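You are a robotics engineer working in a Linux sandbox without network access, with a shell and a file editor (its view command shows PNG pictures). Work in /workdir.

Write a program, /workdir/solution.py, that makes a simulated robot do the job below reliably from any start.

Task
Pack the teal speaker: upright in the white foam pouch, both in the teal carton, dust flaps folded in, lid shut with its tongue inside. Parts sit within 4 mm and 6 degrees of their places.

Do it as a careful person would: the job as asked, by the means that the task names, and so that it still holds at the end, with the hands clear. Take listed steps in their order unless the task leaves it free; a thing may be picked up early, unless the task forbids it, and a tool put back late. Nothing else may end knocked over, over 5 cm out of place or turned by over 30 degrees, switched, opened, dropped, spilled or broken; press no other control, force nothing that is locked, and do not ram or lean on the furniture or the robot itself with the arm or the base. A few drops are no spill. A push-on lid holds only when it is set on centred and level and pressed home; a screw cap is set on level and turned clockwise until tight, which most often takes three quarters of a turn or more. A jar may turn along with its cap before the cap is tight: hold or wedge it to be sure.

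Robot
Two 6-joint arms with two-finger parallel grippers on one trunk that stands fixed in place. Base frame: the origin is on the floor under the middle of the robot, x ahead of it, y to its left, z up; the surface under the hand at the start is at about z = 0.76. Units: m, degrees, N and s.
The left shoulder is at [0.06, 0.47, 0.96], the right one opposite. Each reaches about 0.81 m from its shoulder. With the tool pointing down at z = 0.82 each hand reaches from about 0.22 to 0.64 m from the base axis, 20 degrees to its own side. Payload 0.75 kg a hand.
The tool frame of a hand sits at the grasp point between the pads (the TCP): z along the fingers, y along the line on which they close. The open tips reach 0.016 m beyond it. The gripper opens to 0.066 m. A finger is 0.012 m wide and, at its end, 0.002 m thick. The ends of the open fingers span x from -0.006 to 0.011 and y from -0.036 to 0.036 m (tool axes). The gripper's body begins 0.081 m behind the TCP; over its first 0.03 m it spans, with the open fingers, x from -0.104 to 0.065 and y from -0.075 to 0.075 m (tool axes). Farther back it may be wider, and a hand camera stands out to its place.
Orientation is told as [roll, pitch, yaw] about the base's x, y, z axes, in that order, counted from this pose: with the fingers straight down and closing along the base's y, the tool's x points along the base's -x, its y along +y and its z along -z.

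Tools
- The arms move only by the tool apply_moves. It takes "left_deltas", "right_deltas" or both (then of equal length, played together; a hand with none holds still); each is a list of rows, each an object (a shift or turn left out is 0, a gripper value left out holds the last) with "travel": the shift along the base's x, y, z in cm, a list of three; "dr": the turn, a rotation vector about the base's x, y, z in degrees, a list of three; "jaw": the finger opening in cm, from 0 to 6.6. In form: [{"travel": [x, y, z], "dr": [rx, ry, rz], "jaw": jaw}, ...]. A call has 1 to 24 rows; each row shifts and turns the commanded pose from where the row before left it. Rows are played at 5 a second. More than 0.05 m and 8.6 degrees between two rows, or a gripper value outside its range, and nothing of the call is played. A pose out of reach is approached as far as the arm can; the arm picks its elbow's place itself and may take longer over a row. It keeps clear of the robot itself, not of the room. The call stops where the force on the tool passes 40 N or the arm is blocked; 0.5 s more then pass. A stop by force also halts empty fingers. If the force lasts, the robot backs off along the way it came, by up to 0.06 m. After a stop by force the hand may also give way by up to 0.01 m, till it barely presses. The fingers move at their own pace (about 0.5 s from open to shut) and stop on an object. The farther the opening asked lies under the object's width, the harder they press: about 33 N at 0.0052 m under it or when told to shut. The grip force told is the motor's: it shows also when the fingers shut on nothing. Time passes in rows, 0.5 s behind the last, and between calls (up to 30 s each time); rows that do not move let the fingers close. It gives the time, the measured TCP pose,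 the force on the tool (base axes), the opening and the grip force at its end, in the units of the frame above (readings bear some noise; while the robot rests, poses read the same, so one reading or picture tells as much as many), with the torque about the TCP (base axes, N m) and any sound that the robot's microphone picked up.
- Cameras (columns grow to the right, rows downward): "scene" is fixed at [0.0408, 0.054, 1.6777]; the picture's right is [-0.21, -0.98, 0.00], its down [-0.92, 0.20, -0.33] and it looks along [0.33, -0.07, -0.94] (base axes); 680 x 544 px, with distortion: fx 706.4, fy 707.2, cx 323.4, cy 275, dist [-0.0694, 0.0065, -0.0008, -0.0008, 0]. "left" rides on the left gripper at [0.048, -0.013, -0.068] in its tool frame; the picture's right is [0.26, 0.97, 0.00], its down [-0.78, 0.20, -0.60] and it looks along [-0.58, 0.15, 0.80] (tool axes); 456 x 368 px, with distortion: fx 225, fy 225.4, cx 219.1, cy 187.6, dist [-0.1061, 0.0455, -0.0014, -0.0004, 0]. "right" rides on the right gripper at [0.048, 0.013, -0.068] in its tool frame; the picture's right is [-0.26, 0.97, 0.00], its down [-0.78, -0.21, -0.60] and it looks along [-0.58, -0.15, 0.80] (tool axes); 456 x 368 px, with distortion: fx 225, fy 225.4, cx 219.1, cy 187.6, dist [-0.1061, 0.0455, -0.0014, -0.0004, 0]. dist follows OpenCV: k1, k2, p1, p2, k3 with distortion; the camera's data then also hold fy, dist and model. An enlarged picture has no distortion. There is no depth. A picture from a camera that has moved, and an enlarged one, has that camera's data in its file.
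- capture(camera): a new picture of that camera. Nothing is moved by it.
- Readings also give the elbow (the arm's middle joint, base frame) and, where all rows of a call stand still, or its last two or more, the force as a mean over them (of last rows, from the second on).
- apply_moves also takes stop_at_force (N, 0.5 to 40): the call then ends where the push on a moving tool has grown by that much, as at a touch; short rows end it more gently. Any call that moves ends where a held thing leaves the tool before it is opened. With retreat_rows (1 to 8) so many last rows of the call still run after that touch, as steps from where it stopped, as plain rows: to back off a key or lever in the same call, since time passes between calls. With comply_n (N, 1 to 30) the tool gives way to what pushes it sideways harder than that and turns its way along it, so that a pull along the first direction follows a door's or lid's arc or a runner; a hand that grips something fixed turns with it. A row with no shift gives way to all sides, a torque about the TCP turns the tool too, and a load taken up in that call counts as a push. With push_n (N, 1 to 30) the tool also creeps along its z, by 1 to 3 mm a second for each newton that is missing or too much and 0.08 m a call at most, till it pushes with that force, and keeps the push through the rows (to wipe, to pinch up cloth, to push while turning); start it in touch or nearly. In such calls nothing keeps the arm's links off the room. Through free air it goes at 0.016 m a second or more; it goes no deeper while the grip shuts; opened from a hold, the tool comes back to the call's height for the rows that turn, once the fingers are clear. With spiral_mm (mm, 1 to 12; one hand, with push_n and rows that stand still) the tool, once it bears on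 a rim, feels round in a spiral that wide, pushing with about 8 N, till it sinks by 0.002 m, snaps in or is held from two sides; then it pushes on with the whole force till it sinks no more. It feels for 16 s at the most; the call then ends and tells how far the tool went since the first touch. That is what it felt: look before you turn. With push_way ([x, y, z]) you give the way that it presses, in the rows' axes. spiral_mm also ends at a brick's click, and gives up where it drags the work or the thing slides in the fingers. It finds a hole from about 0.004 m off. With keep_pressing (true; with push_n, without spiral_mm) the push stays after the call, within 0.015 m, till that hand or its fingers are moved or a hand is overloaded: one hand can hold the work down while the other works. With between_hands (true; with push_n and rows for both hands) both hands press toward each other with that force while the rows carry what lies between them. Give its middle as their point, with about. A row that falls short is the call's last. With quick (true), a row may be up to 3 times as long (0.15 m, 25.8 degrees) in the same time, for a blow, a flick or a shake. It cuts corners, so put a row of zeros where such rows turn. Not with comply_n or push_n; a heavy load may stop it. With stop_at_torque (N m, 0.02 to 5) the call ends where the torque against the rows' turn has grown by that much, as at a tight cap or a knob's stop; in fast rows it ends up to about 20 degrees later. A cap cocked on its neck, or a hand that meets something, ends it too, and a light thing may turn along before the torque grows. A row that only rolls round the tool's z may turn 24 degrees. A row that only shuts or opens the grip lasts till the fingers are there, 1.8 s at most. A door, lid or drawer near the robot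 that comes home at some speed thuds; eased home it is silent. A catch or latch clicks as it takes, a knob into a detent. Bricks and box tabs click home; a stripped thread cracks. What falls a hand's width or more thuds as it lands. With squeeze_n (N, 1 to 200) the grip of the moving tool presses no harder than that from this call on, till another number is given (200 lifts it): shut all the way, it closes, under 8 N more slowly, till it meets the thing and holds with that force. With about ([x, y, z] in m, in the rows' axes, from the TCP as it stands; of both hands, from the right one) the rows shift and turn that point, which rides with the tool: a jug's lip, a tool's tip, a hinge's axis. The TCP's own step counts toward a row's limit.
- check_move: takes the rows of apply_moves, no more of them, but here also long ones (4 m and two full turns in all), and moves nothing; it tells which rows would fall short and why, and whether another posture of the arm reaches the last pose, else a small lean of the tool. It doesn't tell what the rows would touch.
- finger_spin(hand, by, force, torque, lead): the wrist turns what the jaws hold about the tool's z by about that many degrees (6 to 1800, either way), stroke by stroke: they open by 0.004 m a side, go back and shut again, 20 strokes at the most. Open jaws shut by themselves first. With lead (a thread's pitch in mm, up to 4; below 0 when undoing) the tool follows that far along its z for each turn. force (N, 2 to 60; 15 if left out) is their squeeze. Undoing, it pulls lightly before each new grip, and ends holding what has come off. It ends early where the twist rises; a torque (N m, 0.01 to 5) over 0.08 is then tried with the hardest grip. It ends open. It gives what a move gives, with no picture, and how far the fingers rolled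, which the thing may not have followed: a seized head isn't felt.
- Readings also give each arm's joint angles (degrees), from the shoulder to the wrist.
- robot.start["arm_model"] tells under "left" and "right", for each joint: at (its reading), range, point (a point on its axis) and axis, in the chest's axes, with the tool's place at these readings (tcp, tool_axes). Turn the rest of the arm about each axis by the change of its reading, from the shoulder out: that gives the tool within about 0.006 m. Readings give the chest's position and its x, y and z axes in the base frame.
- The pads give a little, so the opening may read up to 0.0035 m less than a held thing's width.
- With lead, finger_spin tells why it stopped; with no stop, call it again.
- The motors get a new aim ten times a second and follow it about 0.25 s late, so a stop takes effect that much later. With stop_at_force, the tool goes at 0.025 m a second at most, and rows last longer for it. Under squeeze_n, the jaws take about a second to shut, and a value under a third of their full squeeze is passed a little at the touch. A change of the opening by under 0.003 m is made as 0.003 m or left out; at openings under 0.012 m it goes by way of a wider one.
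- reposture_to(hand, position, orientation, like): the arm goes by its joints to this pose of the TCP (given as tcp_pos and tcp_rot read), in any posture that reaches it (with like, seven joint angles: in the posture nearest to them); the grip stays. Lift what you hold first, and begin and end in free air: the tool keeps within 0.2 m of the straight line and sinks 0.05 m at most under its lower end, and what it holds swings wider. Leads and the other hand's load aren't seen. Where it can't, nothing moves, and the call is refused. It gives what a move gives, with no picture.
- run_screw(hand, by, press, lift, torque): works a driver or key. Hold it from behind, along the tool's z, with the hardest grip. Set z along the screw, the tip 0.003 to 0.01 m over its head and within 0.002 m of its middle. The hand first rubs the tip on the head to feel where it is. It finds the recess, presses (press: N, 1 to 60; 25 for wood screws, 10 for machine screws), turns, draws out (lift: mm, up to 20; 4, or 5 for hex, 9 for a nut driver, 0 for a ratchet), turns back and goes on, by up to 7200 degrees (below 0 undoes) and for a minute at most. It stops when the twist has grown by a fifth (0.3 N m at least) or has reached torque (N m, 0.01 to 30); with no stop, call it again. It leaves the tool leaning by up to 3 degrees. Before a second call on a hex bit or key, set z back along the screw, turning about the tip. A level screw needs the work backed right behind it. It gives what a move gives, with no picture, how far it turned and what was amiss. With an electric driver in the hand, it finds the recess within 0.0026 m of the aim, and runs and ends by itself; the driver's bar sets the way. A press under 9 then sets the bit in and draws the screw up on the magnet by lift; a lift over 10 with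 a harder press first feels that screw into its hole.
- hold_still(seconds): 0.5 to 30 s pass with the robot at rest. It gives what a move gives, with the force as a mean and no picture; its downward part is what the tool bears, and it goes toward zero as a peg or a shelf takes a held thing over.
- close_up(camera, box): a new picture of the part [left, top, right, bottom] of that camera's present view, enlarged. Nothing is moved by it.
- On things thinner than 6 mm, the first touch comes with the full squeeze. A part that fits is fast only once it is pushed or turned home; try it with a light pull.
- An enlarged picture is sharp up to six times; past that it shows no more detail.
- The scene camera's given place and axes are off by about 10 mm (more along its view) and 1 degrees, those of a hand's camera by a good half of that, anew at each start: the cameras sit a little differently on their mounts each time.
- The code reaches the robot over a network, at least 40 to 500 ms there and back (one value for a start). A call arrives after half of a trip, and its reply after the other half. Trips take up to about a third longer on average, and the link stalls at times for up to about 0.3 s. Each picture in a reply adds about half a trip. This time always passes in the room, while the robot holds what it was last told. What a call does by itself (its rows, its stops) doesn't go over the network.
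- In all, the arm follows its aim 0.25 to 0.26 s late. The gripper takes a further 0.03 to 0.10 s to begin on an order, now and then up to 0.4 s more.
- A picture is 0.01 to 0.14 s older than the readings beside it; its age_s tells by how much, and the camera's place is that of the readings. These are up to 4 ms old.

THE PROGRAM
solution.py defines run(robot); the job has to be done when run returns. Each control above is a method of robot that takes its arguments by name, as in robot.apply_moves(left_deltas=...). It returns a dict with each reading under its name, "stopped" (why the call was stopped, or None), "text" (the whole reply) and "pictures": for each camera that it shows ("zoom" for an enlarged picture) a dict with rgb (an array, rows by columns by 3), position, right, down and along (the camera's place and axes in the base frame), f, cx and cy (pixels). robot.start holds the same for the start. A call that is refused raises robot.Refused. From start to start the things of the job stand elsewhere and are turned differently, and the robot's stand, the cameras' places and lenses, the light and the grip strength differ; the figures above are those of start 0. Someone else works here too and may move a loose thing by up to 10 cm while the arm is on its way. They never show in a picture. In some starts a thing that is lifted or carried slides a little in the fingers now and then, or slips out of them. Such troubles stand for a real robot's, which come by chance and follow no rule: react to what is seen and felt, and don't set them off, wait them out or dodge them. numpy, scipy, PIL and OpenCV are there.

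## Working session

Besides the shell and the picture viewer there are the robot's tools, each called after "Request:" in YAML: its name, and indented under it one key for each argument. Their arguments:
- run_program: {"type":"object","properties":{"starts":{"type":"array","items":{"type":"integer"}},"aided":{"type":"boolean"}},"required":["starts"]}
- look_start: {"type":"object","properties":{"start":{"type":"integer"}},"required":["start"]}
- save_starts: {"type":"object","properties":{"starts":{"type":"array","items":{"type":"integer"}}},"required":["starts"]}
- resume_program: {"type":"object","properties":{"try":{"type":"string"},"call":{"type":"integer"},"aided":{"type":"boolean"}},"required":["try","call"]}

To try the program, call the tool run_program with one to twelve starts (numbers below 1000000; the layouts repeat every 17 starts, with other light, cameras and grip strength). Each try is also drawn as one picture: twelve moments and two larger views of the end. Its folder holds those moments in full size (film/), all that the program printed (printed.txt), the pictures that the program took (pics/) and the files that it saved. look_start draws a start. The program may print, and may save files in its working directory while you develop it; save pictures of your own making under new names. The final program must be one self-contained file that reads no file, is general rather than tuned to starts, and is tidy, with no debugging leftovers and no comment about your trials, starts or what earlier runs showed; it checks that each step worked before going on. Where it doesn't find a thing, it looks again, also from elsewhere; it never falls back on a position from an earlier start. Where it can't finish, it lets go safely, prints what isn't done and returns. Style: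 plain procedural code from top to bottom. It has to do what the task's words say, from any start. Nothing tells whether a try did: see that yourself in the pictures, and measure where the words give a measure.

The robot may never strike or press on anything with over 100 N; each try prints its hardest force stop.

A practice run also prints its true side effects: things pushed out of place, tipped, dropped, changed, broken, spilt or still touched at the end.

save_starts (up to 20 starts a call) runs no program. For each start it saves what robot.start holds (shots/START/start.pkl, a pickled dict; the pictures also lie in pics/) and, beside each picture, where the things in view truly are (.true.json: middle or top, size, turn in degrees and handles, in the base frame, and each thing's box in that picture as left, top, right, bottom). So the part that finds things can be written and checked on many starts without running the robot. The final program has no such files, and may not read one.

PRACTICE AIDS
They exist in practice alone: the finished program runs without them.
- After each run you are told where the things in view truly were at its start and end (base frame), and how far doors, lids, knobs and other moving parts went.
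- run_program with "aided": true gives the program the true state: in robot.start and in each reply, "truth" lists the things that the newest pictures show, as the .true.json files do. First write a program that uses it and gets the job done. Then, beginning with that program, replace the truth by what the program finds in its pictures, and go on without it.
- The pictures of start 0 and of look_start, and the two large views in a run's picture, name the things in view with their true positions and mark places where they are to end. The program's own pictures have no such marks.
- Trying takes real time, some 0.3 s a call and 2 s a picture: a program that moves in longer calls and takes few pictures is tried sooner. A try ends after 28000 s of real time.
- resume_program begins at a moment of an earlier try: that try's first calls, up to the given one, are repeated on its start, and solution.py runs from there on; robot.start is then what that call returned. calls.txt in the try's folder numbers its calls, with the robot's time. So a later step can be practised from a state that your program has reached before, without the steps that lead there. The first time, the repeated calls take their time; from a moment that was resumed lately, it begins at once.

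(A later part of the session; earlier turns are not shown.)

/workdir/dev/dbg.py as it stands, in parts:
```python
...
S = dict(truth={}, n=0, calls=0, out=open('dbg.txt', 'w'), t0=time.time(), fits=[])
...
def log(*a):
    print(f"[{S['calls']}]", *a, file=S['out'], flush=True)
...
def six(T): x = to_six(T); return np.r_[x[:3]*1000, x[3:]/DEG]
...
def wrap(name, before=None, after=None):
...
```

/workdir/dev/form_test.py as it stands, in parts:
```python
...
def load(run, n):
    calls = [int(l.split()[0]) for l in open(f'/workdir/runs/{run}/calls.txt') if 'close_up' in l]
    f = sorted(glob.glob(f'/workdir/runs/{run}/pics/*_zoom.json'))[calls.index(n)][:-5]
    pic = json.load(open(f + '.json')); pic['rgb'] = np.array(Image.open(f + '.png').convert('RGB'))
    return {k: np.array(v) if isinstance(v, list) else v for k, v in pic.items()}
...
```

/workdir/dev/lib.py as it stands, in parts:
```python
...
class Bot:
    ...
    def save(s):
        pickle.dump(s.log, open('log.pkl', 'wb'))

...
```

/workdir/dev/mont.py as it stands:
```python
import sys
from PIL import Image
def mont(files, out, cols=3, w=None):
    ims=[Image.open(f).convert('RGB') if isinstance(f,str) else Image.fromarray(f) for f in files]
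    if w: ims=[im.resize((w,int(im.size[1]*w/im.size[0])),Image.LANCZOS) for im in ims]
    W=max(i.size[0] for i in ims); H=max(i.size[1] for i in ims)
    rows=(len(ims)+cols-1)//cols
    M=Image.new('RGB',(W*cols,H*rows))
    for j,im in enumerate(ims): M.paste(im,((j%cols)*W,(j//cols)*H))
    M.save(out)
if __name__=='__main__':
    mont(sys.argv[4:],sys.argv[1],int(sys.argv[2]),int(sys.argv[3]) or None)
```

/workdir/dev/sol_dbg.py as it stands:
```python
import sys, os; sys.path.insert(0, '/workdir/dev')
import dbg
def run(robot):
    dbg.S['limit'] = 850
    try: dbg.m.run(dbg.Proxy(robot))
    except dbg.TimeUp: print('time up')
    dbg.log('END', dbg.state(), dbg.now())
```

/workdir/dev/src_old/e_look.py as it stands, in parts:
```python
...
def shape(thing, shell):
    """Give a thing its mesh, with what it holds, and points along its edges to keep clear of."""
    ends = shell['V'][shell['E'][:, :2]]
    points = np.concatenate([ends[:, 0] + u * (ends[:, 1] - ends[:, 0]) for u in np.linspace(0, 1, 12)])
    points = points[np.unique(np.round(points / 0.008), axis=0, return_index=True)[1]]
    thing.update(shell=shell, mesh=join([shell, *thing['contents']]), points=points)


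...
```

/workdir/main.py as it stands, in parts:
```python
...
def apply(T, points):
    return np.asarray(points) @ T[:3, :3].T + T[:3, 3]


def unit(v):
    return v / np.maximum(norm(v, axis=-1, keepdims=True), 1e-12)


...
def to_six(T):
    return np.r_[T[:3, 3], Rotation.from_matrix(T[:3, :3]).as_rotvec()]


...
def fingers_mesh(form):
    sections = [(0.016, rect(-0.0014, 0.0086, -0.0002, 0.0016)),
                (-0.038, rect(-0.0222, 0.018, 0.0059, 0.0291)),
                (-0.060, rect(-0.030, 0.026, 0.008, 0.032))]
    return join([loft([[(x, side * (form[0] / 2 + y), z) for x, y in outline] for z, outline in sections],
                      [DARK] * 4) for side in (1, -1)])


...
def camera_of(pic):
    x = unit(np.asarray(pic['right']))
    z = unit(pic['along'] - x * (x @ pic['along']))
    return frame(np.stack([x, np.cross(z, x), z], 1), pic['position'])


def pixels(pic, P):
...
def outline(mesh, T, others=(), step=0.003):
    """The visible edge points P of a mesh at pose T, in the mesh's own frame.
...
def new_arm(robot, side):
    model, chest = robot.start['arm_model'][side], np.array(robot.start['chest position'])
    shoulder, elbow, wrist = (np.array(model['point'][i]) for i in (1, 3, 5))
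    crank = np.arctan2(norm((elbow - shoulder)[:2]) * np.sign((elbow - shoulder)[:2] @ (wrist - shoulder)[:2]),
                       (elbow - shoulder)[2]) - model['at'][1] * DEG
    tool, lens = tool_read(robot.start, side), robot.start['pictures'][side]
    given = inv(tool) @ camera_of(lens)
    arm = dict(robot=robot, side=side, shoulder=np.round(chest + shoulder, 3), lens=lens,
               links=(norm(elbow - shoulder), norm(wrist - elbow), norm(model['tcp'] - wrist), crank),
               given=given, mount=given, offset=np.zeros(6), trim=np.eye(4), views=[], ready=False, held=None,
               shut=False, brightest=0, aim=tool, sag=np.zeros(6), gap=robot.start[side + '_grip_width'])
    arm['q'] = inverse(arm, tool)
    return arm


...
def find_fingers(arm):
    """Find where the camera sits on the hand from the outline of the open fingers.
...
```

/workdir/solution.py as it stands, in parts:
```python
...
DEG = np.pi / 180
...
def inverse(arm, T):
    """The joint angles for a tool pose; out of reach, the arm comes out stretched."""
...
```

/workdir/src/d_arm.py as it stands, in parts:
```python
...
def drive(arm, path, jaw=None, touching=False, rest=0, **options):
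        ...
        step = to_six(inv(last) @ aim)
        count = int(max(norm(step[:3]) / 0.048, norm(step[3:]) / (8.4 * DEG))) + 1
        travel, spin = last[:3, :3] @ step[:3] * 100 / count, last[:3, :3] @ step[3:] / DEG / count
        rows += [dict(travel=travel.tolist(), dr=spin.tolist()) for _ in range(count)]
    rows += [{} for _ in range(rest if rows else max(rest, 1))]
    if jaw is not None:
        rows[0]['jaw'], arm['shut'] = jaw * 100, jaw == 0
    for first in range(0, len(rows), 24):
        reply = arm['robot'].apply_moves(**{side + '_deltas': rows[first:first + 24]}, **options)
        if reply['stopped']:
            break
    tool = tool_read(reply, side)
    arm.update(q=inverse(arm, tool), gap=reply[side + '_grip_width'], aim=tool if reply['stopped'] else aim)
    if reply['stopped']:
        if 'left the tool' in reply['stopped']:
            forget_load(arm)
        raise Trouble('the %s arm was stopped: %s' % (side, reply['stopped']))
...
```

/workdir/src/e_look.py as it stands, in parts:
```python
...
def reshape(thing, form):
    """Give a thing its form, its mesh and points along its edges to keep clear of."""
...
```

```bash
cd /workdir && cat runs/055_start35/pics/091_zoom.json | head -50 | tr -d '\n ' ; echo; ls dev; python3 - <<'EOF'
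import json,glob
for r in ('35','43'):
    for f in sorted(glob.glob(f'runs/055_start{r}/pics/*zoom.json'))[:40]:
        j=json.load(open(f))
        if j.get('f',0)<400: print(r,f[-13:], round(j['f']), [round(x,2) for x in j['position']])
EOF
```

```text
{"position":[0.25,0.4887,1.1274],"right":[-0.258,0.9658,-0.0214],"down":[0.7648,0.2178,0.6064],"along":[0.5904,0.1401,-0.7949],"f":211.1,"cx":218.7,"cy":189.2,"age_s":0.096}
__pycache__
ba.py
build.sh
dbg.py
drop_an.py
ed.py
exp.py
f.sh
find_test.py
fing.py
fing2.py
form_eval.py
form_test.py
kin.py
lib.py
lid.sh
main_042.py
main_053.py
main_054.py
main_055.py
main_old.py
mock.py
mock_sol.py
mont.py
off.py
plan_rand.py
plan_test.py
probe_an.py
rel_an.py
seat_test.py
show.sh
sol_dbg.py
sol_fold1.py
src_old
sum.py
t1.py
topview.py
tuck2.py
tuck_an.py
vis.py
35 007_zoom.json 211 [0.25, -0.49, 1.12]
35 010_zoom.json 211 [0.36, -0.07, 1.05]
35 011_zoom.json 228 [0.36, -0.07, 1.05]
35 014_zoom.json 211 [0.36, -0.01, 1.05]
35 017_zoom.json 211 [0.29, -0.16, 1.05]
35 024_zoom.json 397 [0.4, -0.09, 1.06]
35 032_zoom.json 334 [0.41, -0.22, 0.95]
35 041_zoom.json 262 [0.4, -0.17, 1.06]
35 043_zoom.json 273 [0.45, -0.07, 1.03]
35 055_zoom.json 273 [0.45, -0.06, 0.94]
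35 074_zoom.json 327 [0.37, -0.01, 0.95]
35 082_zoom.json 268 [0.33, -0.04, 0.93]
35 091_zoom.json 211 [0.25, 0.49, 1.13]
35 093_zoom.json 211 [0.32, 0.03, 1.05]
35 094_zoom.json 249 [0.32, 0.03, 1.05]
35 097_zoom.json 211 [0.38, 0.01, 1.05]
35 098_zoom.json 397 [0.38, 0.01, 1.05]
35 100_zoom.json 211 [0.29, 0.11, 1.06]
35 109_zoom.json 252 [0.53, 0.17, 1.1]
35 111_zoom.json 211 [0.5, 0.13, 0.99]
35 126_zoom.json 211 [0.34, 0.15, 0.95]
35 131_zoom.json 283 [0.32, 0.11, 1.1]
35 134_zoom.json 260 [0.32, 0.1, 1.1]
35 140_zoom.json 319 [0.39, -0.04, 0.96]
35 155_zoom.json 320 [0.39, -0.04, 0.97]
35 178_zoom.json 245 [0.39, 0.23, 1.05]
35 180_zoom.json 258 [0.37, 0.1, 1.06]
43 007_zoom.json 211 [0.25, -0.49, 1.12]
43 010_zoom.json 211 [0.33, -0.2, 1.06]
43 011_zoom.json 258 [0.33, -0.2, 1.06]
43 014_zoom.json 211 [0.35, -0.1, 1.05]
43 015_zoom.json 376 [0.35, -0.1, 1.05]
43 017_zoom.json 211 [0.25, -0.25, 1.06]
43 021_zoom.json 383 [0.44, -0.18, 1.04]
43 024_zoom.json 378 [0.38, -0.19, 1.05]
43 027_zoom.json 382 [0.41, -0.19, 1.05]
43 032_zoom.json 322 [0.24, -0.07, 0.94]
43 042_zoom.json 249 [0.48, -0.2, 1.1]
43 045_zoom.json 250 [0.39, -0.18, 1.02]
43 051_zoom.json 250 [0.39, -0.18, 0.94]
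43 065_zoom.json 392 [0.4, -0.19, 1.05]
43 067_zoom.json 325 [0.39, -0.2, 0.95]
43 076_zoom.json 226 [0.39, -0.16, 0.95]
43 084_zoom.json 387 [0.4, -0.19, 1.05]
43 087_zoom.json 329 [0.39, -0.18, 0.95]
43 096_zoom.json 259 [0.38, -0.14, 0.95]
43 104_zoom.json 391 [0.41, -0.19, 1.05]
43 107_zoom.json 328 [0.39, -0.17, 0.95]
43 115_zoom.json 256 [0.24, -0.1, 0.93]
43 123_zoom.json 211 [0.25, 0.48, 1.12]
43 126_zoom.json 211 [0.22, 0.02, 1.04]
43 127_zoom.json 252 [0.22, 0.02, 1.04]
43 129_zoom.json 211 [0.3, -0.01, 1.05]
43 130_zoom.json 388 [0.3, -0.01, 1.05]
43 133_zoom.json 211 [0.22, 0.12, 1.05]
43 136_zoom.json 389 [0.22, -0.05, 1.05]
43 139_zoom.json 391 [0.23, -0.0, 1.06]
43 143_zoom.json 325 [0.25, -0.0, 0.95]
43 150_zoom.json 258 [0.22, 0.01, 0.94]
```

```bash
cd /workdir && cat > dev/fing3.py <<'EOF'
"""Replay find_fingers on the whole-view zooms of a run: fing3.py RUN side idx..."""
import sys, json, glob; sys.path.insert(0,'/workdir')
import numpy as np, cv2, main as m
from main import *
from PIL import Image
def load(path):
    j=json.load(open(path[:-4]+'.json')); j['rgb']=np.array(Image.open(path).convert('RGB'))
    for k in ('position','right','down','along'): j[k]=np.array(j[k])
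    return j
def given(side):
    s=1 if side=='left' else -1
    r=unit(np.array([0.258*s,0.966,0])); a=unit(np.array([-0.577,0.154*s,0.802]))
    return camera_of(dict(right=r,along=a,position=np.array([0.048,-0.013*s,-0.068])))
class R:
    def close_up(s, **k): return dict(pictures=dict(zoom=s.pic))
def replay(run, side, idx, show=None):
    r=R(); arm=dict(robot=r, side=side, gap=0.066, given=given(side), brightest=0, lens=dict(rgb=np.zeros((368,456,3))))
    out=[]
    for i in idx:
        r.pic=load(f'/workdir/runs/{run}/pics/{i:03d}_zoom.png'); m.find_fingers(arm)
        out.append((to_six(inv(arm['given'])@arm['mount'])[:3]*1000).round(1))
        if show is not None:
            img=arm['brightest'].astype(np.uint8).copy(); img=(255*(img/255.)**0.5).astype(np.uint8); T=inv(arm['mount']); e=outline(fingers_mesh([0.066]),T,step=0.002)
            for p in pixels(r.pic, apply(T,e['P'][e['P'][:,2]>-0.025])): cv2.circle(img, tuple(np.round(p*16).astype(int)), 16, (255,0,0), -1, cv2.LINE_AA, 4)
            show.append(img)
    return out
if __name__=='__main__':
    show=[]; print(*replay(sys.argv[1], sys.argv[2], [int(a) for a in sys.argv[3:]], show))
    print(show[0].shape)
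    Image.fromarray(np.concatenate([s[s.shape[0]//3:] for s in show[-2:]],0)).save('/tmp/f_%s.png'%sys.argv[1])
EOF
python3 dev/fing3.py 055_start35 left 91 93 97 100; python3 dev/fing3.py 055_start43 left 123 126 129 133; python3 dev/mont.py /tmp/m.png 2 700 /tmp/f_055_start35.png /tmp/f_055_start43.png
```

```text
[10.5 -1.3  0.9] [10.6 -1.3  0.8] [10.5 -1.4  1.1] [10.5 -1.4  1.2]
(373, 456, 3)
[ 3.1  0.6 -3.2] [ 3.2  0.6 -3.4] [ 3.2  0.5 -3.2] [ 3.2  0.5 -3.2]
(373, 456, 3)
```

View /tmp/m.png

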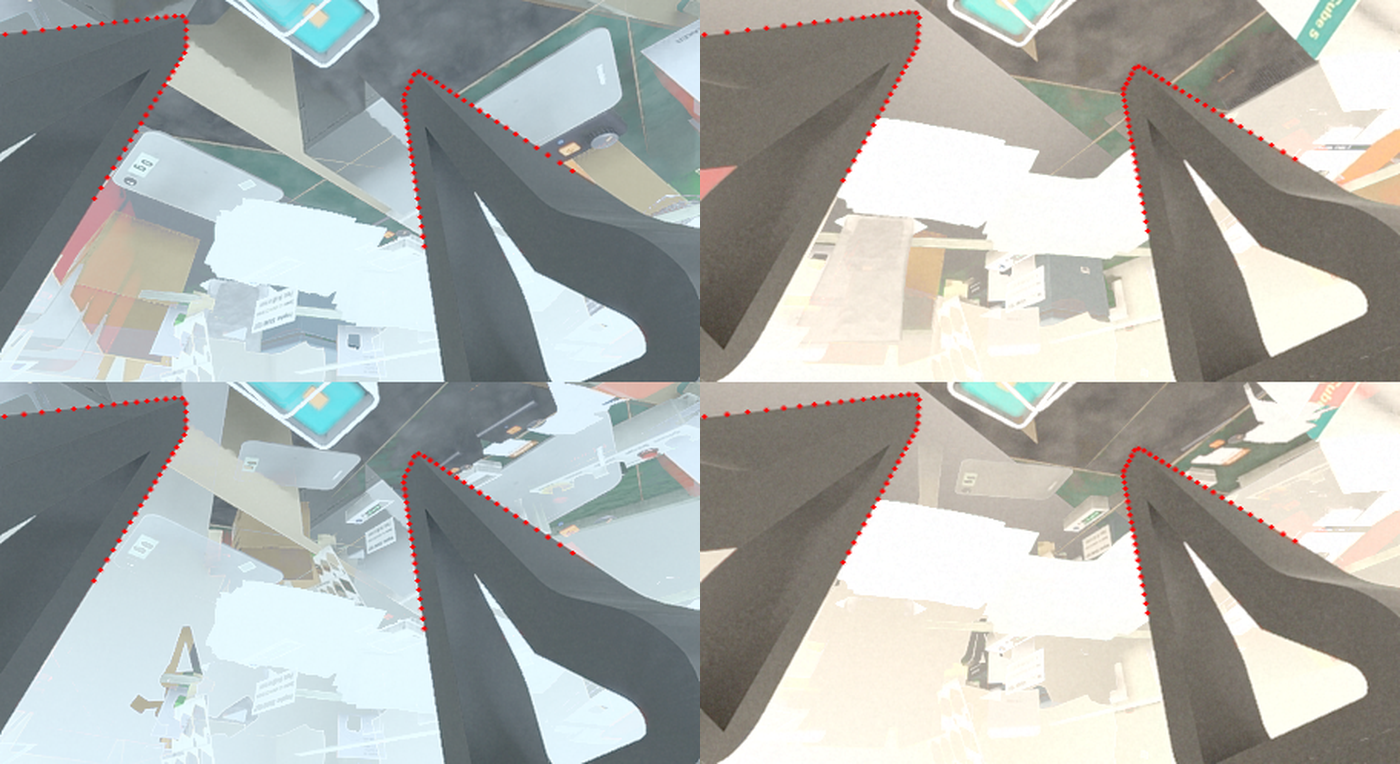

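```bash
cd /workdir && python3 dev/mont.py /tmp/m.png 4 330 runs/055_start35/pics/{126,131,134,137,140,153,155,178,180,184}_zoom.png runs/055_start35/pics/{190,199}_scene.png; sed -n 100,170p runs/055_start35/calls.txt | sed 's/apply_moves/m/; s/ s / /' | tr '\n' ';'
```

```text
100 166.8 m;101 172.2 m;102 174.1 m;103 174.2 close_up;104 175.7 m;105 177.0 m;106 178.7 m;107 181.0 m;108 181.1 close_up;109 182.8 m;110 182.9 close_up;111 188.6 m;112 191.7 m;113 191.8 close_up;114 193.9 m;115 194.1 close_up;116 195.7 m;117 196.7 m;118 197.8 m;119 198.8 m;120 199.9 m;121 200.9 m;122 202.0 m;123 203.6 m;124 204.9 m;125 206.2 m;126 208.7 m;127 208.8 close_up;128 210.9 m;129 211.1 close_up;130 212.7 m;131 213.9 m;132 215.0 m;133 216.2 m;134 217.2 m;135 218.2 m;136 219.3 m;137 221.0 m;138 222.2 m;139 223.3 m;140 224.4 m;141 225.4 m;142 226.4 m;143 227.5 m;144 228.6 m;145 230.6 m;146 232.0 m;147 237.6 m;148 241.7 m;149 241.8 close_up;150 245.5 m;151 245.7 close_up;152 247.2 m;153 248.6 m;154 250.7 m;155 250.8 close_up;156 251.9 m;157 257.4 m;158 258.7 m;159 259.6 m;160 259.7 capture;161 274.9 m;162 275.7 m;163 276.8 m;164 282.4 m;165 284.3 m;166 285.7 m;167 286.6 m;168 286.7 capture;169 298.8 m;170 298.9 close_up;
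```

View /tmp/m.png

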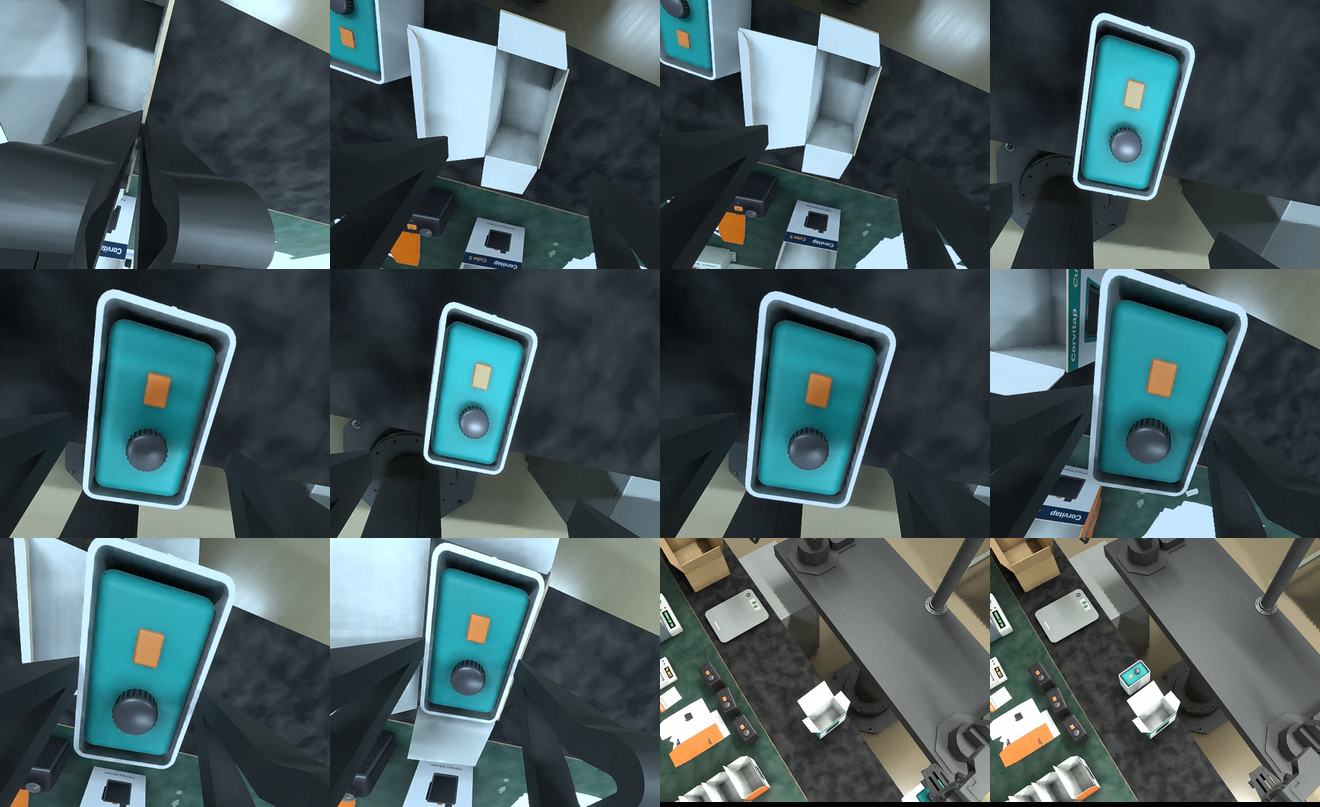

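```bash
cd /workdir && python3 dev/mont.py /tmp/m.png 4 330 runs/055_start35/pics/{256,267,278,288,292,304,319,340,361,369,371,373}_zoom.png
```

```text
(no output)
```

View /tmp/m.png

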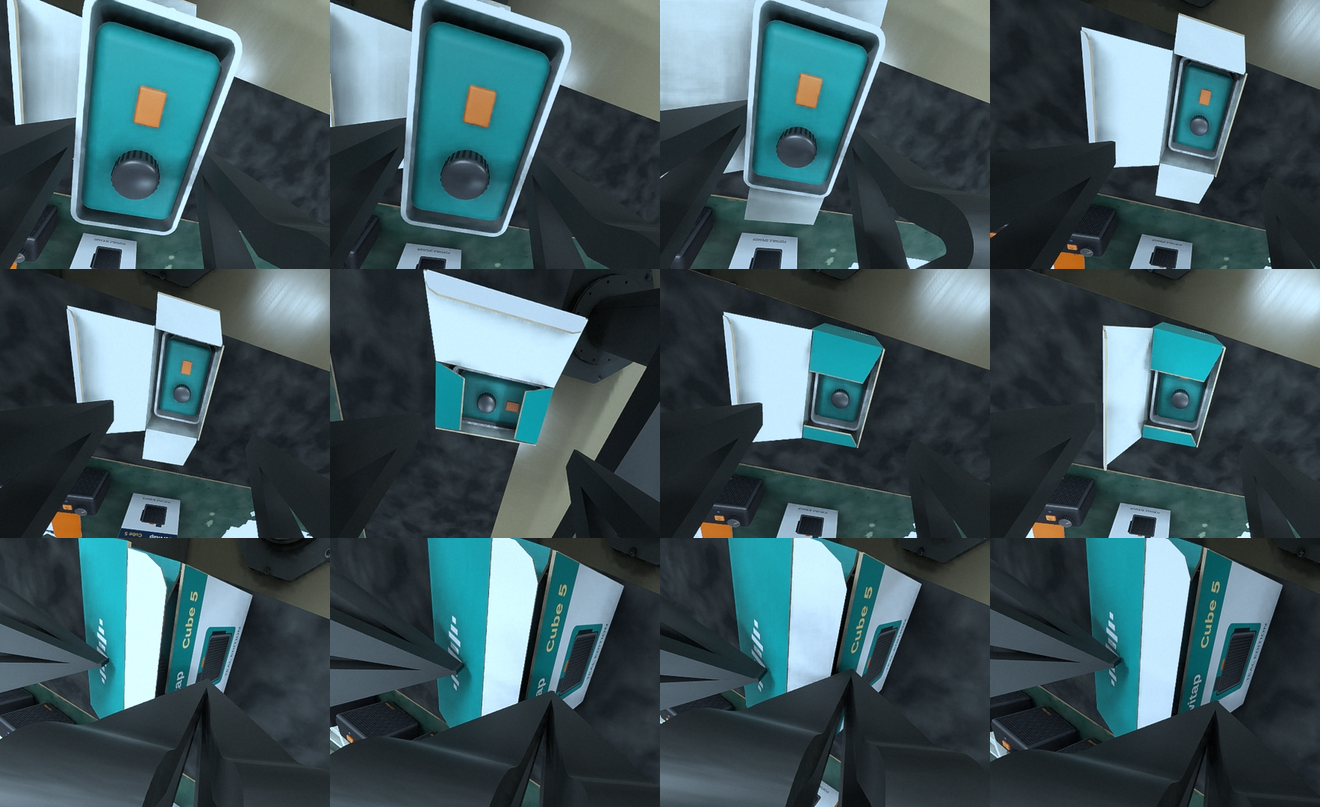

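```bash
cd /workdir && cat >> dev/dbg.py <<'EOF'
S['moves'] = open('moves.txt', 'w')
def before_drive(arm, path, *a, **k): return arm['q'].copy(), arm['sag'].copy(), inverse(arm, arm['aim'])
def after_drive(x, r, arm, path, jaw=None, touching=False, rest=0, **k):
    if len(path): print(S['calls'], arm['side'][0], len(path), int(touching), int(bool(arm['held'])), rest, *(np.r_[x[0], x[1], x[2], path[-1], inverse(arm, arm['aim']), arm['q'], path[max(0, len(path)-4)]]/DEG).round(3), file=S['moves'], flush=True)
wrap('drive', before_drive, after_drive)
wrap('get_ready', None, lambda x, r, arm, *a: log('READY', arm['side'][0], 'offset', (arm['offset']/DEG).round(1), 'trim', six(arm['trim']).round(1), len(arm['views'])))
EOF
sed -i "s/= 850/= 520/" dev/sol_dbg.py; cp dev/sol_dbg.py solution.py
```

```text
(no output)
```

Request:
run_program:
  starts: [35,43,36,37]
  aided: true

```text
start 35: the program ran to its end; ended at 461 s after 240 calls; force stops 0; side effects: none; picture: runs/056_start35/film.png
truly, at the start (base frame, m): teal carton middle [0.46, 0.149, 0.819], turned -169.0 degrees; white foam pouch middle [0.416, -0.03, 0.805], turned 156.0 degrees; teal speaker middle [0.42, -0.175, 0.808], turned -88.0 degrees; left teal dust flap middle [0.394, 0.138, 0.889], turned to 132.0 degrees (shut 0.0, open 90.0); tongue of the teal carton middle [0.444, 0.227, 0.926], turned to 100.0 degrees (shut 90.0, open 0.0); teal carton lid middle [0.448, 0.208, 0.899], turned to 140.1 degrees (shut 0.0, open 90.0); right teal dust flap middle [0.525, 0.165, 0.889], turned to 132.0 degrees (shut 0.0, open 90.0); volume knob middle [0.654, 0.033, 0.85], turned to 60.0 degrees (shut 0.0, open 120.0); power key middle [0.657, 0.006, 0.846], slid to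 -0.0 (shut 0.0, open 0.002); portable speaker middle [0.655, 0.008, 0.802], turned -86.0 degrees; left dust flap middle [0.723, 0.106, 0.894], turned to 90.0 degrees (shut 0.0, open 90.0); right dust flap middle [0.721, 0.218, 0.894], turned to 90.0 degrees (shut 0.0, open 90.0); carrying strap middle [0.658, -0.036, 0.809], turned to -0.0 degrees (shut 0.0, open 180.0); tuck flap middle [0.753, 0.162, 0.952], turned to 12.0 degrees (shut 90.0, open 0.0); volume knob middle [0.663, -0.087, 0.85], turned to 60.0 degrees (shut 0.0, open 120.0); carton lid middle [0.755, 0.162, 0.911], turned to 90.0 degrees (shut 0.0, open 90.0)
truly, at the end (base frame, m): teal carton middle [0.398, 0.138, 0.819], turned 5.0 degrees; white foam pouch middle [0.399, 0.139, 0.809], turned 4.0 degrees; teal speaker middle [0.398, 0.139, 0.816], turned -176.0 degrees; check scale tare button middle [0.374, -0.485, 0.779], slid to -0.0 (shut 0.0, open 0.002); check scale middle [0.46, -0.43, 0.769], turned -90.0 degrees; tongue of the teal carton middle [0.396, 0.171, 0.87], turned to 87.8 degrees (shut 90.0, open 0.0); right teal dust flap middle [0.36, 0.134, 0.877], turned to 0.6 degrees (shut 0.0, open 90.0); teal carton lid middle [0.398, 0.137, 0.878], turned to 0.0 degrees (shut 0.0, open 90.0); left teal dust flap middle [0.437, 0.14, 0.877], turned to 0.6 degrees (shut 0.0, open 90.0)
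truly, parts that move: left teal dust flap turns from 0 (shut) to 90 (open) degrees: 132 at the start, -0 to 132 on the way, 0.6 at the end; tongue of the teal carton turns from 90 (shut) to 0 (open) degrees: 100 at the start, 15.8 to 105.5 on the way, 87.8 at the end; teal carton lid turns from 0 (shut) to 90 (open) degrees: 140.1 at the start, -0 to 143.9 on the way, 0 at the end; right teal dust flap turns from 0 (shut) to 90 (open) degrees: 132 at the start, -0 to 132.1 on the way, 0.6 at the end; volume knob turns from 0 (shut) to 120 (open) degrees: 60 at the start, 60 to 60 on the way, 60 at the end; power key slides from 0 (shut) to 2 (open) mm: -0 at the start, -0 to -0 on the way, -0 at the end; left dust flap turns from 0 (shut) to 90 (open) degrees: 90 at the start, 90 to 90 on the way, 90 at the end; right dust flap turns from 0 (shut) to 90 (open) degrees: 90 at the start, 90 to 90 on the way, 90 at the end

start 43: the program ran to its end; ended at 425 s after 213 calls; force stops 0; side effects: none; picture: runs/056_start43/film.png
truly, at the start (base frame, m): teal carton middle [0.438, 0.075, 0.819], turned 129.0 degrees; white foam pouch middle [0.405, -0.138, 0.805], turned 91.0 degrees; teal speaker middle [0.296, -0.077, 0.808], turned -166.0 degrees; right teal dust flap middle [0.482, 0.024, 0.889], turned to 132.0 degrees (shut 0.0, open 90.0); volume knob middle [0.563, -0.137, 0.85], turned to 60.0 degrees (shut 0.0, open 120.0); power key middle [0.562, -0.164, 0.846], slid to -0.0 (shut 0.0, open 0.002); volume knob middle [0.565, -0.257, 0.85], turned to 60.0 degrees (shut 0.0, open 120.0); power key middle [0.557, -0.044, 0.846], slid to -0.0 (shut 0.0, open 0.002); power key middle [0.567, -0.284, 0.846], slid to -0.0 (shut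 0.0, open 0.002); carrying strap middle [0.555, -0.206, 0.809], turned to -0.0 degrees (shut 0.0, open 180.0); left teal dust flap middle [0.398, 0.129, 0.889], turned to 132.0 degrees (shut 0.0, open 90.0); volume knob middle [0.554, -0.017, 0.85], turned to 60.0 degrees (shut 0.0, open 120.0); portable speaker middle [0.56, -0.162, 0.802], turned -96.0 degrees; carrying strap middle [0.558, -0.086, 0.809], turned to -0.0 degrees (shut 0.0, open 180.0); teal carton lid middle [0.485, 0.112, 0.899], turned to 140.1 degrees (shut 0.0, open 90.0); tongue of the teal carton middle [0.5, 0.124, 0.926], turned to 100.0 degrees (shut 90.0, open 0.0)
truly, at the end (base frame, m): teal carton middle [0.333, 0.123, 0.819], turned 4.0 degrees; check scale tare button middle [0.274, -0.535, 0.779], slid to -0.0 (shut 0.0, open 0.002); check scale middle [0.36, -0.48, 0.769], turned -90.0 degrees; tongue of the teal carton middle [0.331, 0.155, 0.871], turned to 88.6 degrees (shut 90.0, open 0.0); power key middle [0.567, -0.284, 0.846], slid to -0.0 (shut 0.0, open 0.002); teal carton lid middle [0.334, 0.121, 0.879], turned to 0.8 degrees (shut 0.0, open 90.0); right teal dust flap middle [0.295, 0.118, 0.877], turned to 0.7 degrees (shut 0.0, open 90.0); volume knob middle [0.565, -0.257, 0.85], turned to 60.0 degrees (shut 0.0, open 120.0); portable speaker middle [0.565, -0.282, 0.802], turned -87.0 degrees; scrap of tape middle [0.583, 0.373, 0.76], turned -48.0 degrees
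truly, parts that move: right teal dust flap turns from 0 (shut) to 90 (open) degrees: 132 at the start, -0 to 132.1 on the way, 0.7 at the end; volume knob turns from 0 (shut) to 120 (open) degrees: 60 at the start, 60 to 60 on the way, 60 at the end; power key slides from 0 (shut) to 2 (open) mm: -0 at the start, -0 to -0 on the way, -0 at the end; volume knob turns from 0 (shut) to 120 (open) degrees: 60 at the start, 60 to 60 on the way, 60 at the end; carrying strap turns from 0 (shut) to 180 (open) degrees: -0 at the start, -0 to -0 on the way, -0 at the end; left teal dust flap turns from 0 (shut) to 90 (open) degrees: 132 at the start, -0 to 132.1 on the way, 0.7 at the end; volume knob turns from 0 (shut) to 120 (open) degrees: 60 at the start, 60 to 60 on the way, 60 at the end; carrying strap turns from 0 (shut) to 180 (open) degrees: -0 at the start, -0 to -0 on the way, -0 at the end

start 36: the program ran to its end; ended at 478 s after 223 calls; force stops 0; side effects: none; picture: runs/056_start36/film.png
truly, at the start (base frame, m): teal carton middle [0.35, -0.005, 0.819], turned 48.0 degrees; white foam pouch middle [0.447, -0.164, 0.805], turned 30.0 degrees; teal speaker middle [0.473, 0.044, 0.808], turned -103.0 degrees; left teal dust flap middle [0.396, 0.044, 0.889], turned to 132.0 degrees (shut 0.0, open 90.0); teal carton lid middle [0.394, -0.044, 0.899], turned to 140.1 degrees (shut 0.0, open 90.0); tongue of the teal carton middle [0.409, -0.058, 0.926], turned to 100.0 degrees (shut 90.0, open 0.0); right teal dust flap middle [0.306, -0.056, 0.889], turned to 132.0 degrees (shut 0.0, open 90.0); right dust flap middle [0.621, 0.118, 0.894], turned to 90.0 degrees (shut 0.0, open 90.0); tuck flap middle [0.653, 0.063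, 0.952], turned to 12.0 degrees (shut 90.0, open 0.0); volume knob middle [0.554, -0.067, 0.85], turned to 60.0 degrees (shut 0.0, open 120.0); left dust flap middle [0.623, 0.006, 0.894], turned to 90.0 degrees (shut 0.0, open 90.0); carton lid middle [0.655, 0.063, 0.911], turned to 90.0 degrees (shut 0.0, open 90.0); power key middle [0.557, -0.094, 0.846], slid to -0.0 (shut 0.0, open 0.002); speaker carton middle [0.621, 0.062, 0.819], turned 91.0 degrees; portable speaker middle [0.555, -0.091, 0.802], turned -86.0 degrees; right dust flap middle [0.695, 0.125, 0.894], turned to 90.0 degrees (shut 0.0, open 90.0)
truly, at the end (base frame, m): teal carton middle [0.344, 0.128, 0.819], turned 4.0 degrees; teal speaker middle [0.345, 0.125, 0.816], turned 4.0 degrees; check scale middle [0.36, -0.53, 0.769], turned -90.0 degrees; check scale tare button middle [0.274, -0.585, 0.779], slid to -0.0 (shut 0.0, open 0.002); volume knob middle [0.565, -0.307, 0.85], turned to 60.0 degrees (shut 0.0, open 120.0); tongue of the teal carton middle [0.342, 0.161, 0.87], turned to 87.8 degrees (shut 90.0, open 0.0); portable speaker middle [0.565, -0.331, 0.802], turned -87.0 degrees; teal carton lid middle [0.344, 0.127, 0.878], turned to 0.0 degrees (shut 0.0, open 90.0); left teal dust flap middle [0.382, 0.129, 0.877], turned to 0.6 degrees (shut 0.0, open 90.0); power key middle [0.562, -0.214, 0.846], slid to -0.0 (shut 0.0, open 0.002); scrap of tape middle [0.583, 0.323, 0.76], turned -48.0 degrees
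truly, parts that move: left teal dust flap turns from 0 (shut) to 90 (open) degrees: 132 at the start, -0 to 132 on the way, 0.6 at the end; teal carton lid turns from 0 (shut) to 90 (open) degrees: 140.1 at the start, -0 to 144 on the way, 0 at the end; tongue of the teal carton turns from 90 (shut) to 0 (open) degrees: 100 at the start, 17.1 to 110 on the way, 87.8 at the end; right teal dust flap turns from 0 (shut) to 90 (open) degrees: 132 at the start, -0 to 132.1 on the way, 0.6 at the end; right dust flap turns from 0 (shut) to 90 (open) degrees: 90 at the start, 90 to 90 on the way, 90 at the end; tuck flap turns from 90 (shut) to 0 (open) degrees: 12 at the start, 12 to 12 on the way, 12 at the end; volume knob turns from 0 (shut) to 120 (open) degrees: 60 at the start, 60 to 60 on the way, 60 at the end; left dust flap turns from 0 (shut) to 90 (open) degrees: 90 at the start, 90 to 90 on the way, 90 at the end

start 37: the program ran to its end; ended at 439 s after 196 calls; force stops 0; side effects: none; picture: runs/056_start37/film.png
truly, at the start (base frame, m): teal carton middle [0.371, 0.135, 0.819], turned 3.0 degrees; white foam pouch middle [0.44, -0.2, 0.805], turned 123.0 degrees; teal speaker middle [0.32, -0.077, 0.808], turned 30.0 degrees; tongue of the teal carton middle [0.375, 0.056, 0.926], turned to 100.0 degrees (shut 90.0, open 0.0); right teal dust flap middle [0.304, 0.13, 0.889], turned to 132.0 degrees (shut 0.0, open 90.0); teal carton lid middle [0.374, 0.076, 0.899], turned to 140.1 degrees (shut 0.0, open 90.0); left teal dust flap middle [0.438, 0.137, 0.889], turned to 132.0 degrees (shut 0.0, open 90.0); volume knob middle [0.554, 0.033, 0.85], turned to 60.0 degrees (shut 0.0, open 120.0); power key middle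 [0.557, 0.006, 0.846], slid to -0.0 (shut 0.0, open 0.002); left dust flap middle [0.623, 0.106, 0.894], turned to 90.0 degrees (shut 0.0, open 90.0); portable speaker middle [0.555, 0.009, 0.802], turned -86.0 degrees; power key middle [0.562, -0.114, 0.846], slid to -0.0 (shut 0.0, open 0.002); volume knob middle [0.563, -0.087, 0.85], turned to 60.0 degrees (shut 0.0, open 120.0); carrying strap middle [0.558, -0.036, 0.809], turned to -0.0 degrees (shut 0.0, open 180.0); tuck flap middle [0.653, 0.163, 0.952], turned to 12.0 degrees (shut 90.0, open 0.0); volume knob middle [0.565, -0.207, 0.85], turned to 60.0 degrees (shut 0.0, open 120.0)
truly, at the end (base frame, m): teal carton middle [0.371, 0.135, 0.819], turned 2.0 degrees; white foam pouch middle [0.372, 0.136, 0.809], turned -178.0 degrees; teal speaker middle [0.371, 0.135, 0.816], turned -178.0 degrees; check scale tare button middle [0.274, -0.485, 0.779], slid to -0.0 (shut 0.0, open 0.002); check scale middle [0.36, -0.43, 0.769], turned -90.0 degrees; tongue of the teal carton middle [0.37, 0.168, 0.87], turned to 87.8 degrees (shut 90.0, open 0.0); scrap of tape middle [0.583, 0.423, 0.76], turned -48.0 degrees; right teal dust flap middle [0.333, 0.132, 0.877], turned to 0.6 degrees (shut 0.0, open 90.0); teal carton lid middle [0.371, 0.134, 0.878], turned to 0.0 degrees (shut 0.0, open 90.0); left teal dust flap middle [0.41, 0.135, 0.877], turned to 0.6 degrees (shut 0.0, open 90.0); power key middle [0.567, -0.234, 0.846], slid to -0.0 (shut 0.0, open 0.002); volume knob middle [0.565, -0.207, 0.85], turned to 60.0 degrees (shut 0.0, open 120.0)
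truly, parts that move: tongue of the teal carton turns from 90 (shut) to 0 (open) degrees: 100 at the start, 14.5 to 108.6 on the way, 87.8 at the end; right teal dust flap turns from 0 (shut) to 90 (open) degrees: 132 at the start, -0 to 132 on the way, 0.6 at the end; teal carton lid turns from 0 (shut) to 90 (open) degrees: 140.1 at the start, -0 to 142.8 on the way, 0 at the end; left teal dust flap turns from 0 (shut) to 90 (open) degrees: 132 at the start, -0 to 132 on the way, 0.6 at the end; volume knob turns from 0 (shut) to 120 (open) degrees: 60 at the start, 60 to 60 on the way, 60 at the end; power key slides from 0 (shut) to 2 (open) mm: -0 at the start, -0 to -0 on the way, -0 at the end; left dust flap turns from 0 (shut) to 90 (open) degrees: 90 at the start, 90 to 90 on the way, 90 at the end; volume knob turns from 0 (shut) to 120 (open) degrees: 60 at the start, 60 to 60 on the way, 60 at the end
Going on from a new look: the right arm was stopped: stopped in row 4 (right hand): the held thing left the tool; the commanded pose is now the measured one
```

```bash
cd /workdir && grep -h "READY\|SHOWS\|END" runs/056_*/dbg.txt | sed 's/  */ /g' | cut -c1-150; cat > dev/mv_an.py <<'EOF'
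import sys, glob; sys.path.insert(0,'/workdir')
import numpy as np
np.set_printoptions(precision=2, suppress=True, linewidth=200)
def load(f):
    out=[]
    for l in open(f):
        w=l.split(); v=np.array(w[6:],float).reshape(-1,6)
        out.append(dict(call=int(w[0]),side=w[1],n=int(w[2]),touch=int(w[3]),held=int(w[4]),rest=int(w[5]),q0=v[0],sag=v[1],c0=v[2],goal=v[3],c1=v[4],q1=v[5],q3=v[6]))
    return out
if __name__=='__main__':
  for f in sorted(glob.glob('/workdir/runs/%s*/moves.txt'%sys.argv[1])):
    M=load(f)
    for side in 'lr':
        A=[m for m in M if m['side']==side and not m['touch']]
        o=[];sd=[]
        for j in range(6):
            rows=[];y=[]
            for m in A:
                d=m['q1'][j]-m['q3'][j] if m['n']>3 else m['q1'][j]-m['q0'][j]
                if abs(d)>0.25 and m['n']>3:
                    q=np.radians(m['q1'])
                    rows.append([np.sign(d),1,np.sin(q[1]),np.sin(q[1]+q[2]),m['held']]); y.append(m['c1'][j]-m['q1'][j])
            x,*_=np.linalg.lstsq(np.array(rows),np.array(y),rcond=None); o.append(x[0]); sd.append(np.std(np.array(rows)@x-y))
        print(f.split('/')[-2],side,len(A),'play',np.array(o),'resid',np.array(sd))
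EOF
python3 dev/mv_an.py 056
```

```text
[19] READY r offset [-0. 0.1 -0.1 0.1 -0.5 2.4] trim [-0. 0.2 -0.1 -0.4 -0. 0.1] 5
[53] SHOWS pouch True q [0.2 1. ] seat [ 2.4 -0.3] true [ 2.2 -0.1 4. 0. ] 
[70] SHOWS pouch True q [0.18 1. ] seat [-0.6 0.2] true [-0.4 0.9 4. 0. ] 
[90] SHOWS pouch True q [0.23 1. ] seat [-0.9 -0.2] true [-1. 0. 4. 0.] 
[105] READY l offset [ 0. -0.2 -0.3 -0.4 4. 4.4] trim [0. 0. 0. 0.2 0.4 0.1] 5
[169] SHOWS carton True q [0.18 1. ] seat [-0.7 -0. ] true [-1. 0.1 4. 0. ] [1.1 0.9 4. 0. ]
[240] END car [398, 138, 819] 5.0 t0 f+ 0.6 f- 0.6 lid 0.0 pou [399, 139, 809] 4.0 t0 spe [398, 139, 816] -176.0 t0 tongue 87.8 t=461.0 real=1353
[19] READY r offset [ 0. -0. -0.1 1.9 2.8 1.2] trim [-0.3 0.2 0.2 -0.2 0.5 0.1] 5
[34] READY l offset [-0. 0.3 -0.4 3.6 1.2 0.9] trim [ 0.5 0.1 0.2 -0.2 0.1 0.1] 4
[87] SHOWS pouch True q [0.18 1. ] seat [0.9 0.6] true [ 1.4 0.4 4. -1. ] 
[104] SHOWS pouch True q [0.17 1. ] seat [ 0.9 -0.2] true [1. 0. 4. 0.] 
[151] SHOWS carton True q [0.79 0.3 ] seat [ 1.3 -4.3] true [0.1 2. 4. 0. ] [ 0.9 -2.1 4. 0. ]
[223] END car [344, 128, 819] 4.0 t0 f+ 0.6 f- 0.6 lid 0.0 pou [345, 126, 809] -176.0 t0 spe [345, 125, 816] 4.0 t0 tongue 87.8 t=478.3 real=1400
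[19] READY r offset [ 0. -0.2 0. 1.6 -0.8 -0.8] trim [-0.5 0. 0.2 -0.2 0.2 -0.1] 5
[37] SHOWS pouch False q [0. 0.] seat true [170.4 38.4 0. 87. ] 
[64] SHOWS pouch True q [1. 0.18] seat [ 1.7 -1. ] true [ 1.7 -1.1 4. -1. ] 
[82] SHOWS pouch True q [1. 0.29] seat [1.1 0.2] true [0.9 0.5 4. 0. ] 
[97] READY l offset [ 0. 0.2 -0.3 0.4 1.8 -2. ] trim [-0.1 0.2 -0. 0.4 0. -0.1] 5
[128] SHOWS carton True q [0.18 0.87] seat [-0.4 -0.3] true [ 1. -0. 4. 1.] [ 1. -0.1 4. -1. ]
[196] END car [371, 135, 819] 2.0 t0 f+ 0.6 f- 0.6 lid 0.0 pou [372, 136, 809] -178.0 t0 spe [371, 135, 816] -178.0 t0 tongue 87.8 t=439.1 real=1301
[19] READY r offset [-0. -0.2 0.1 1.9 1.6 -0.2] trim [-0.2 -0.3 0.1 -0.1 -0.4 -0. ] 5
[44] SHOWS pouch True q [0.08 1. ] seat [-3.5 1.5] true [-3.9 2.1 4. 0. ] 
[61] SHOWS pouch True q [0.15 1. ] seat [-0.6 -0.4] true [-1.1 -0.9 4. 0. ] 
[77] SHOWS pouch True q [0.12 1. ] seat [-0.6 -0.3] true [-1. 0. 4. 0.] 
[92] READY l offset [-0. 0.7 -1.1 3.7 -1.5 -0.8] trim [-0.3 -0.4 0.3 -0. -0.4 -0.1] 5
[139] SHOWS carton True q [0.79 0.22] seat [ 2.8 -3.6] true [-0.9 1.1 4. 0. ] [ 0.9 -2.1 4. 0. ]
[213] END car [333, 123, 819] 4.0 t0 f+ 0.7 f- 0.7 lid 0.8 pou [334, 121, 809] -176.0 t0 spe [336, 120, 816] 5.0 t0 tongue 88.6 t=424.5 real=1306
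056_start35 l 75 play [ 0.12  0.44  0.33 -0.2  -0.1   0.21] resid [0.28 0.9  1.72 0.77 1.65 0.57]
056_start35 r 58 play [ 0.2   0.45 -0.66 -0.08 -0.7   0.35] resid [0.26 1.55 2.64 0.62 2.15 0.49]
056_start36 l 78 play [ 0.13  0.51  0.17 -0.14 -0.11  0.34] resid [0.41 0.82 1.3  1.1  0.99 0.95]
056_start36 r 38 play [ 0.12  0.47 -0.04 -0.33 -0.27  0.05] resid [0.19 0.59 0.97 0.76 0.82 0.83]
056_start37 l 50 play [ 0.16  0.61  0.16 -0.13 -0.04  0.04] resid [0.31 0.72 1.2  0.75 1.06 0.6 ]
056_start37 r 45 play [ 0.02  0.35 -0.1  -0.17 -0.07  0.16] resid [0.36 0.75 1.02 0.5  1.22 0.53]
056_start43 l 58 play [ 0.16  0.57  0.2  -0.1  -0.06  0.2 ] resid [0.32 0.7  1.09 0.97 0.98 0.77]
056_start43 r 46 play [ 0.15  0.58  0.34 -0.01  0.01  0.36] resid [0.23 0.35 0.49 0.58 0.61 0.47]
```

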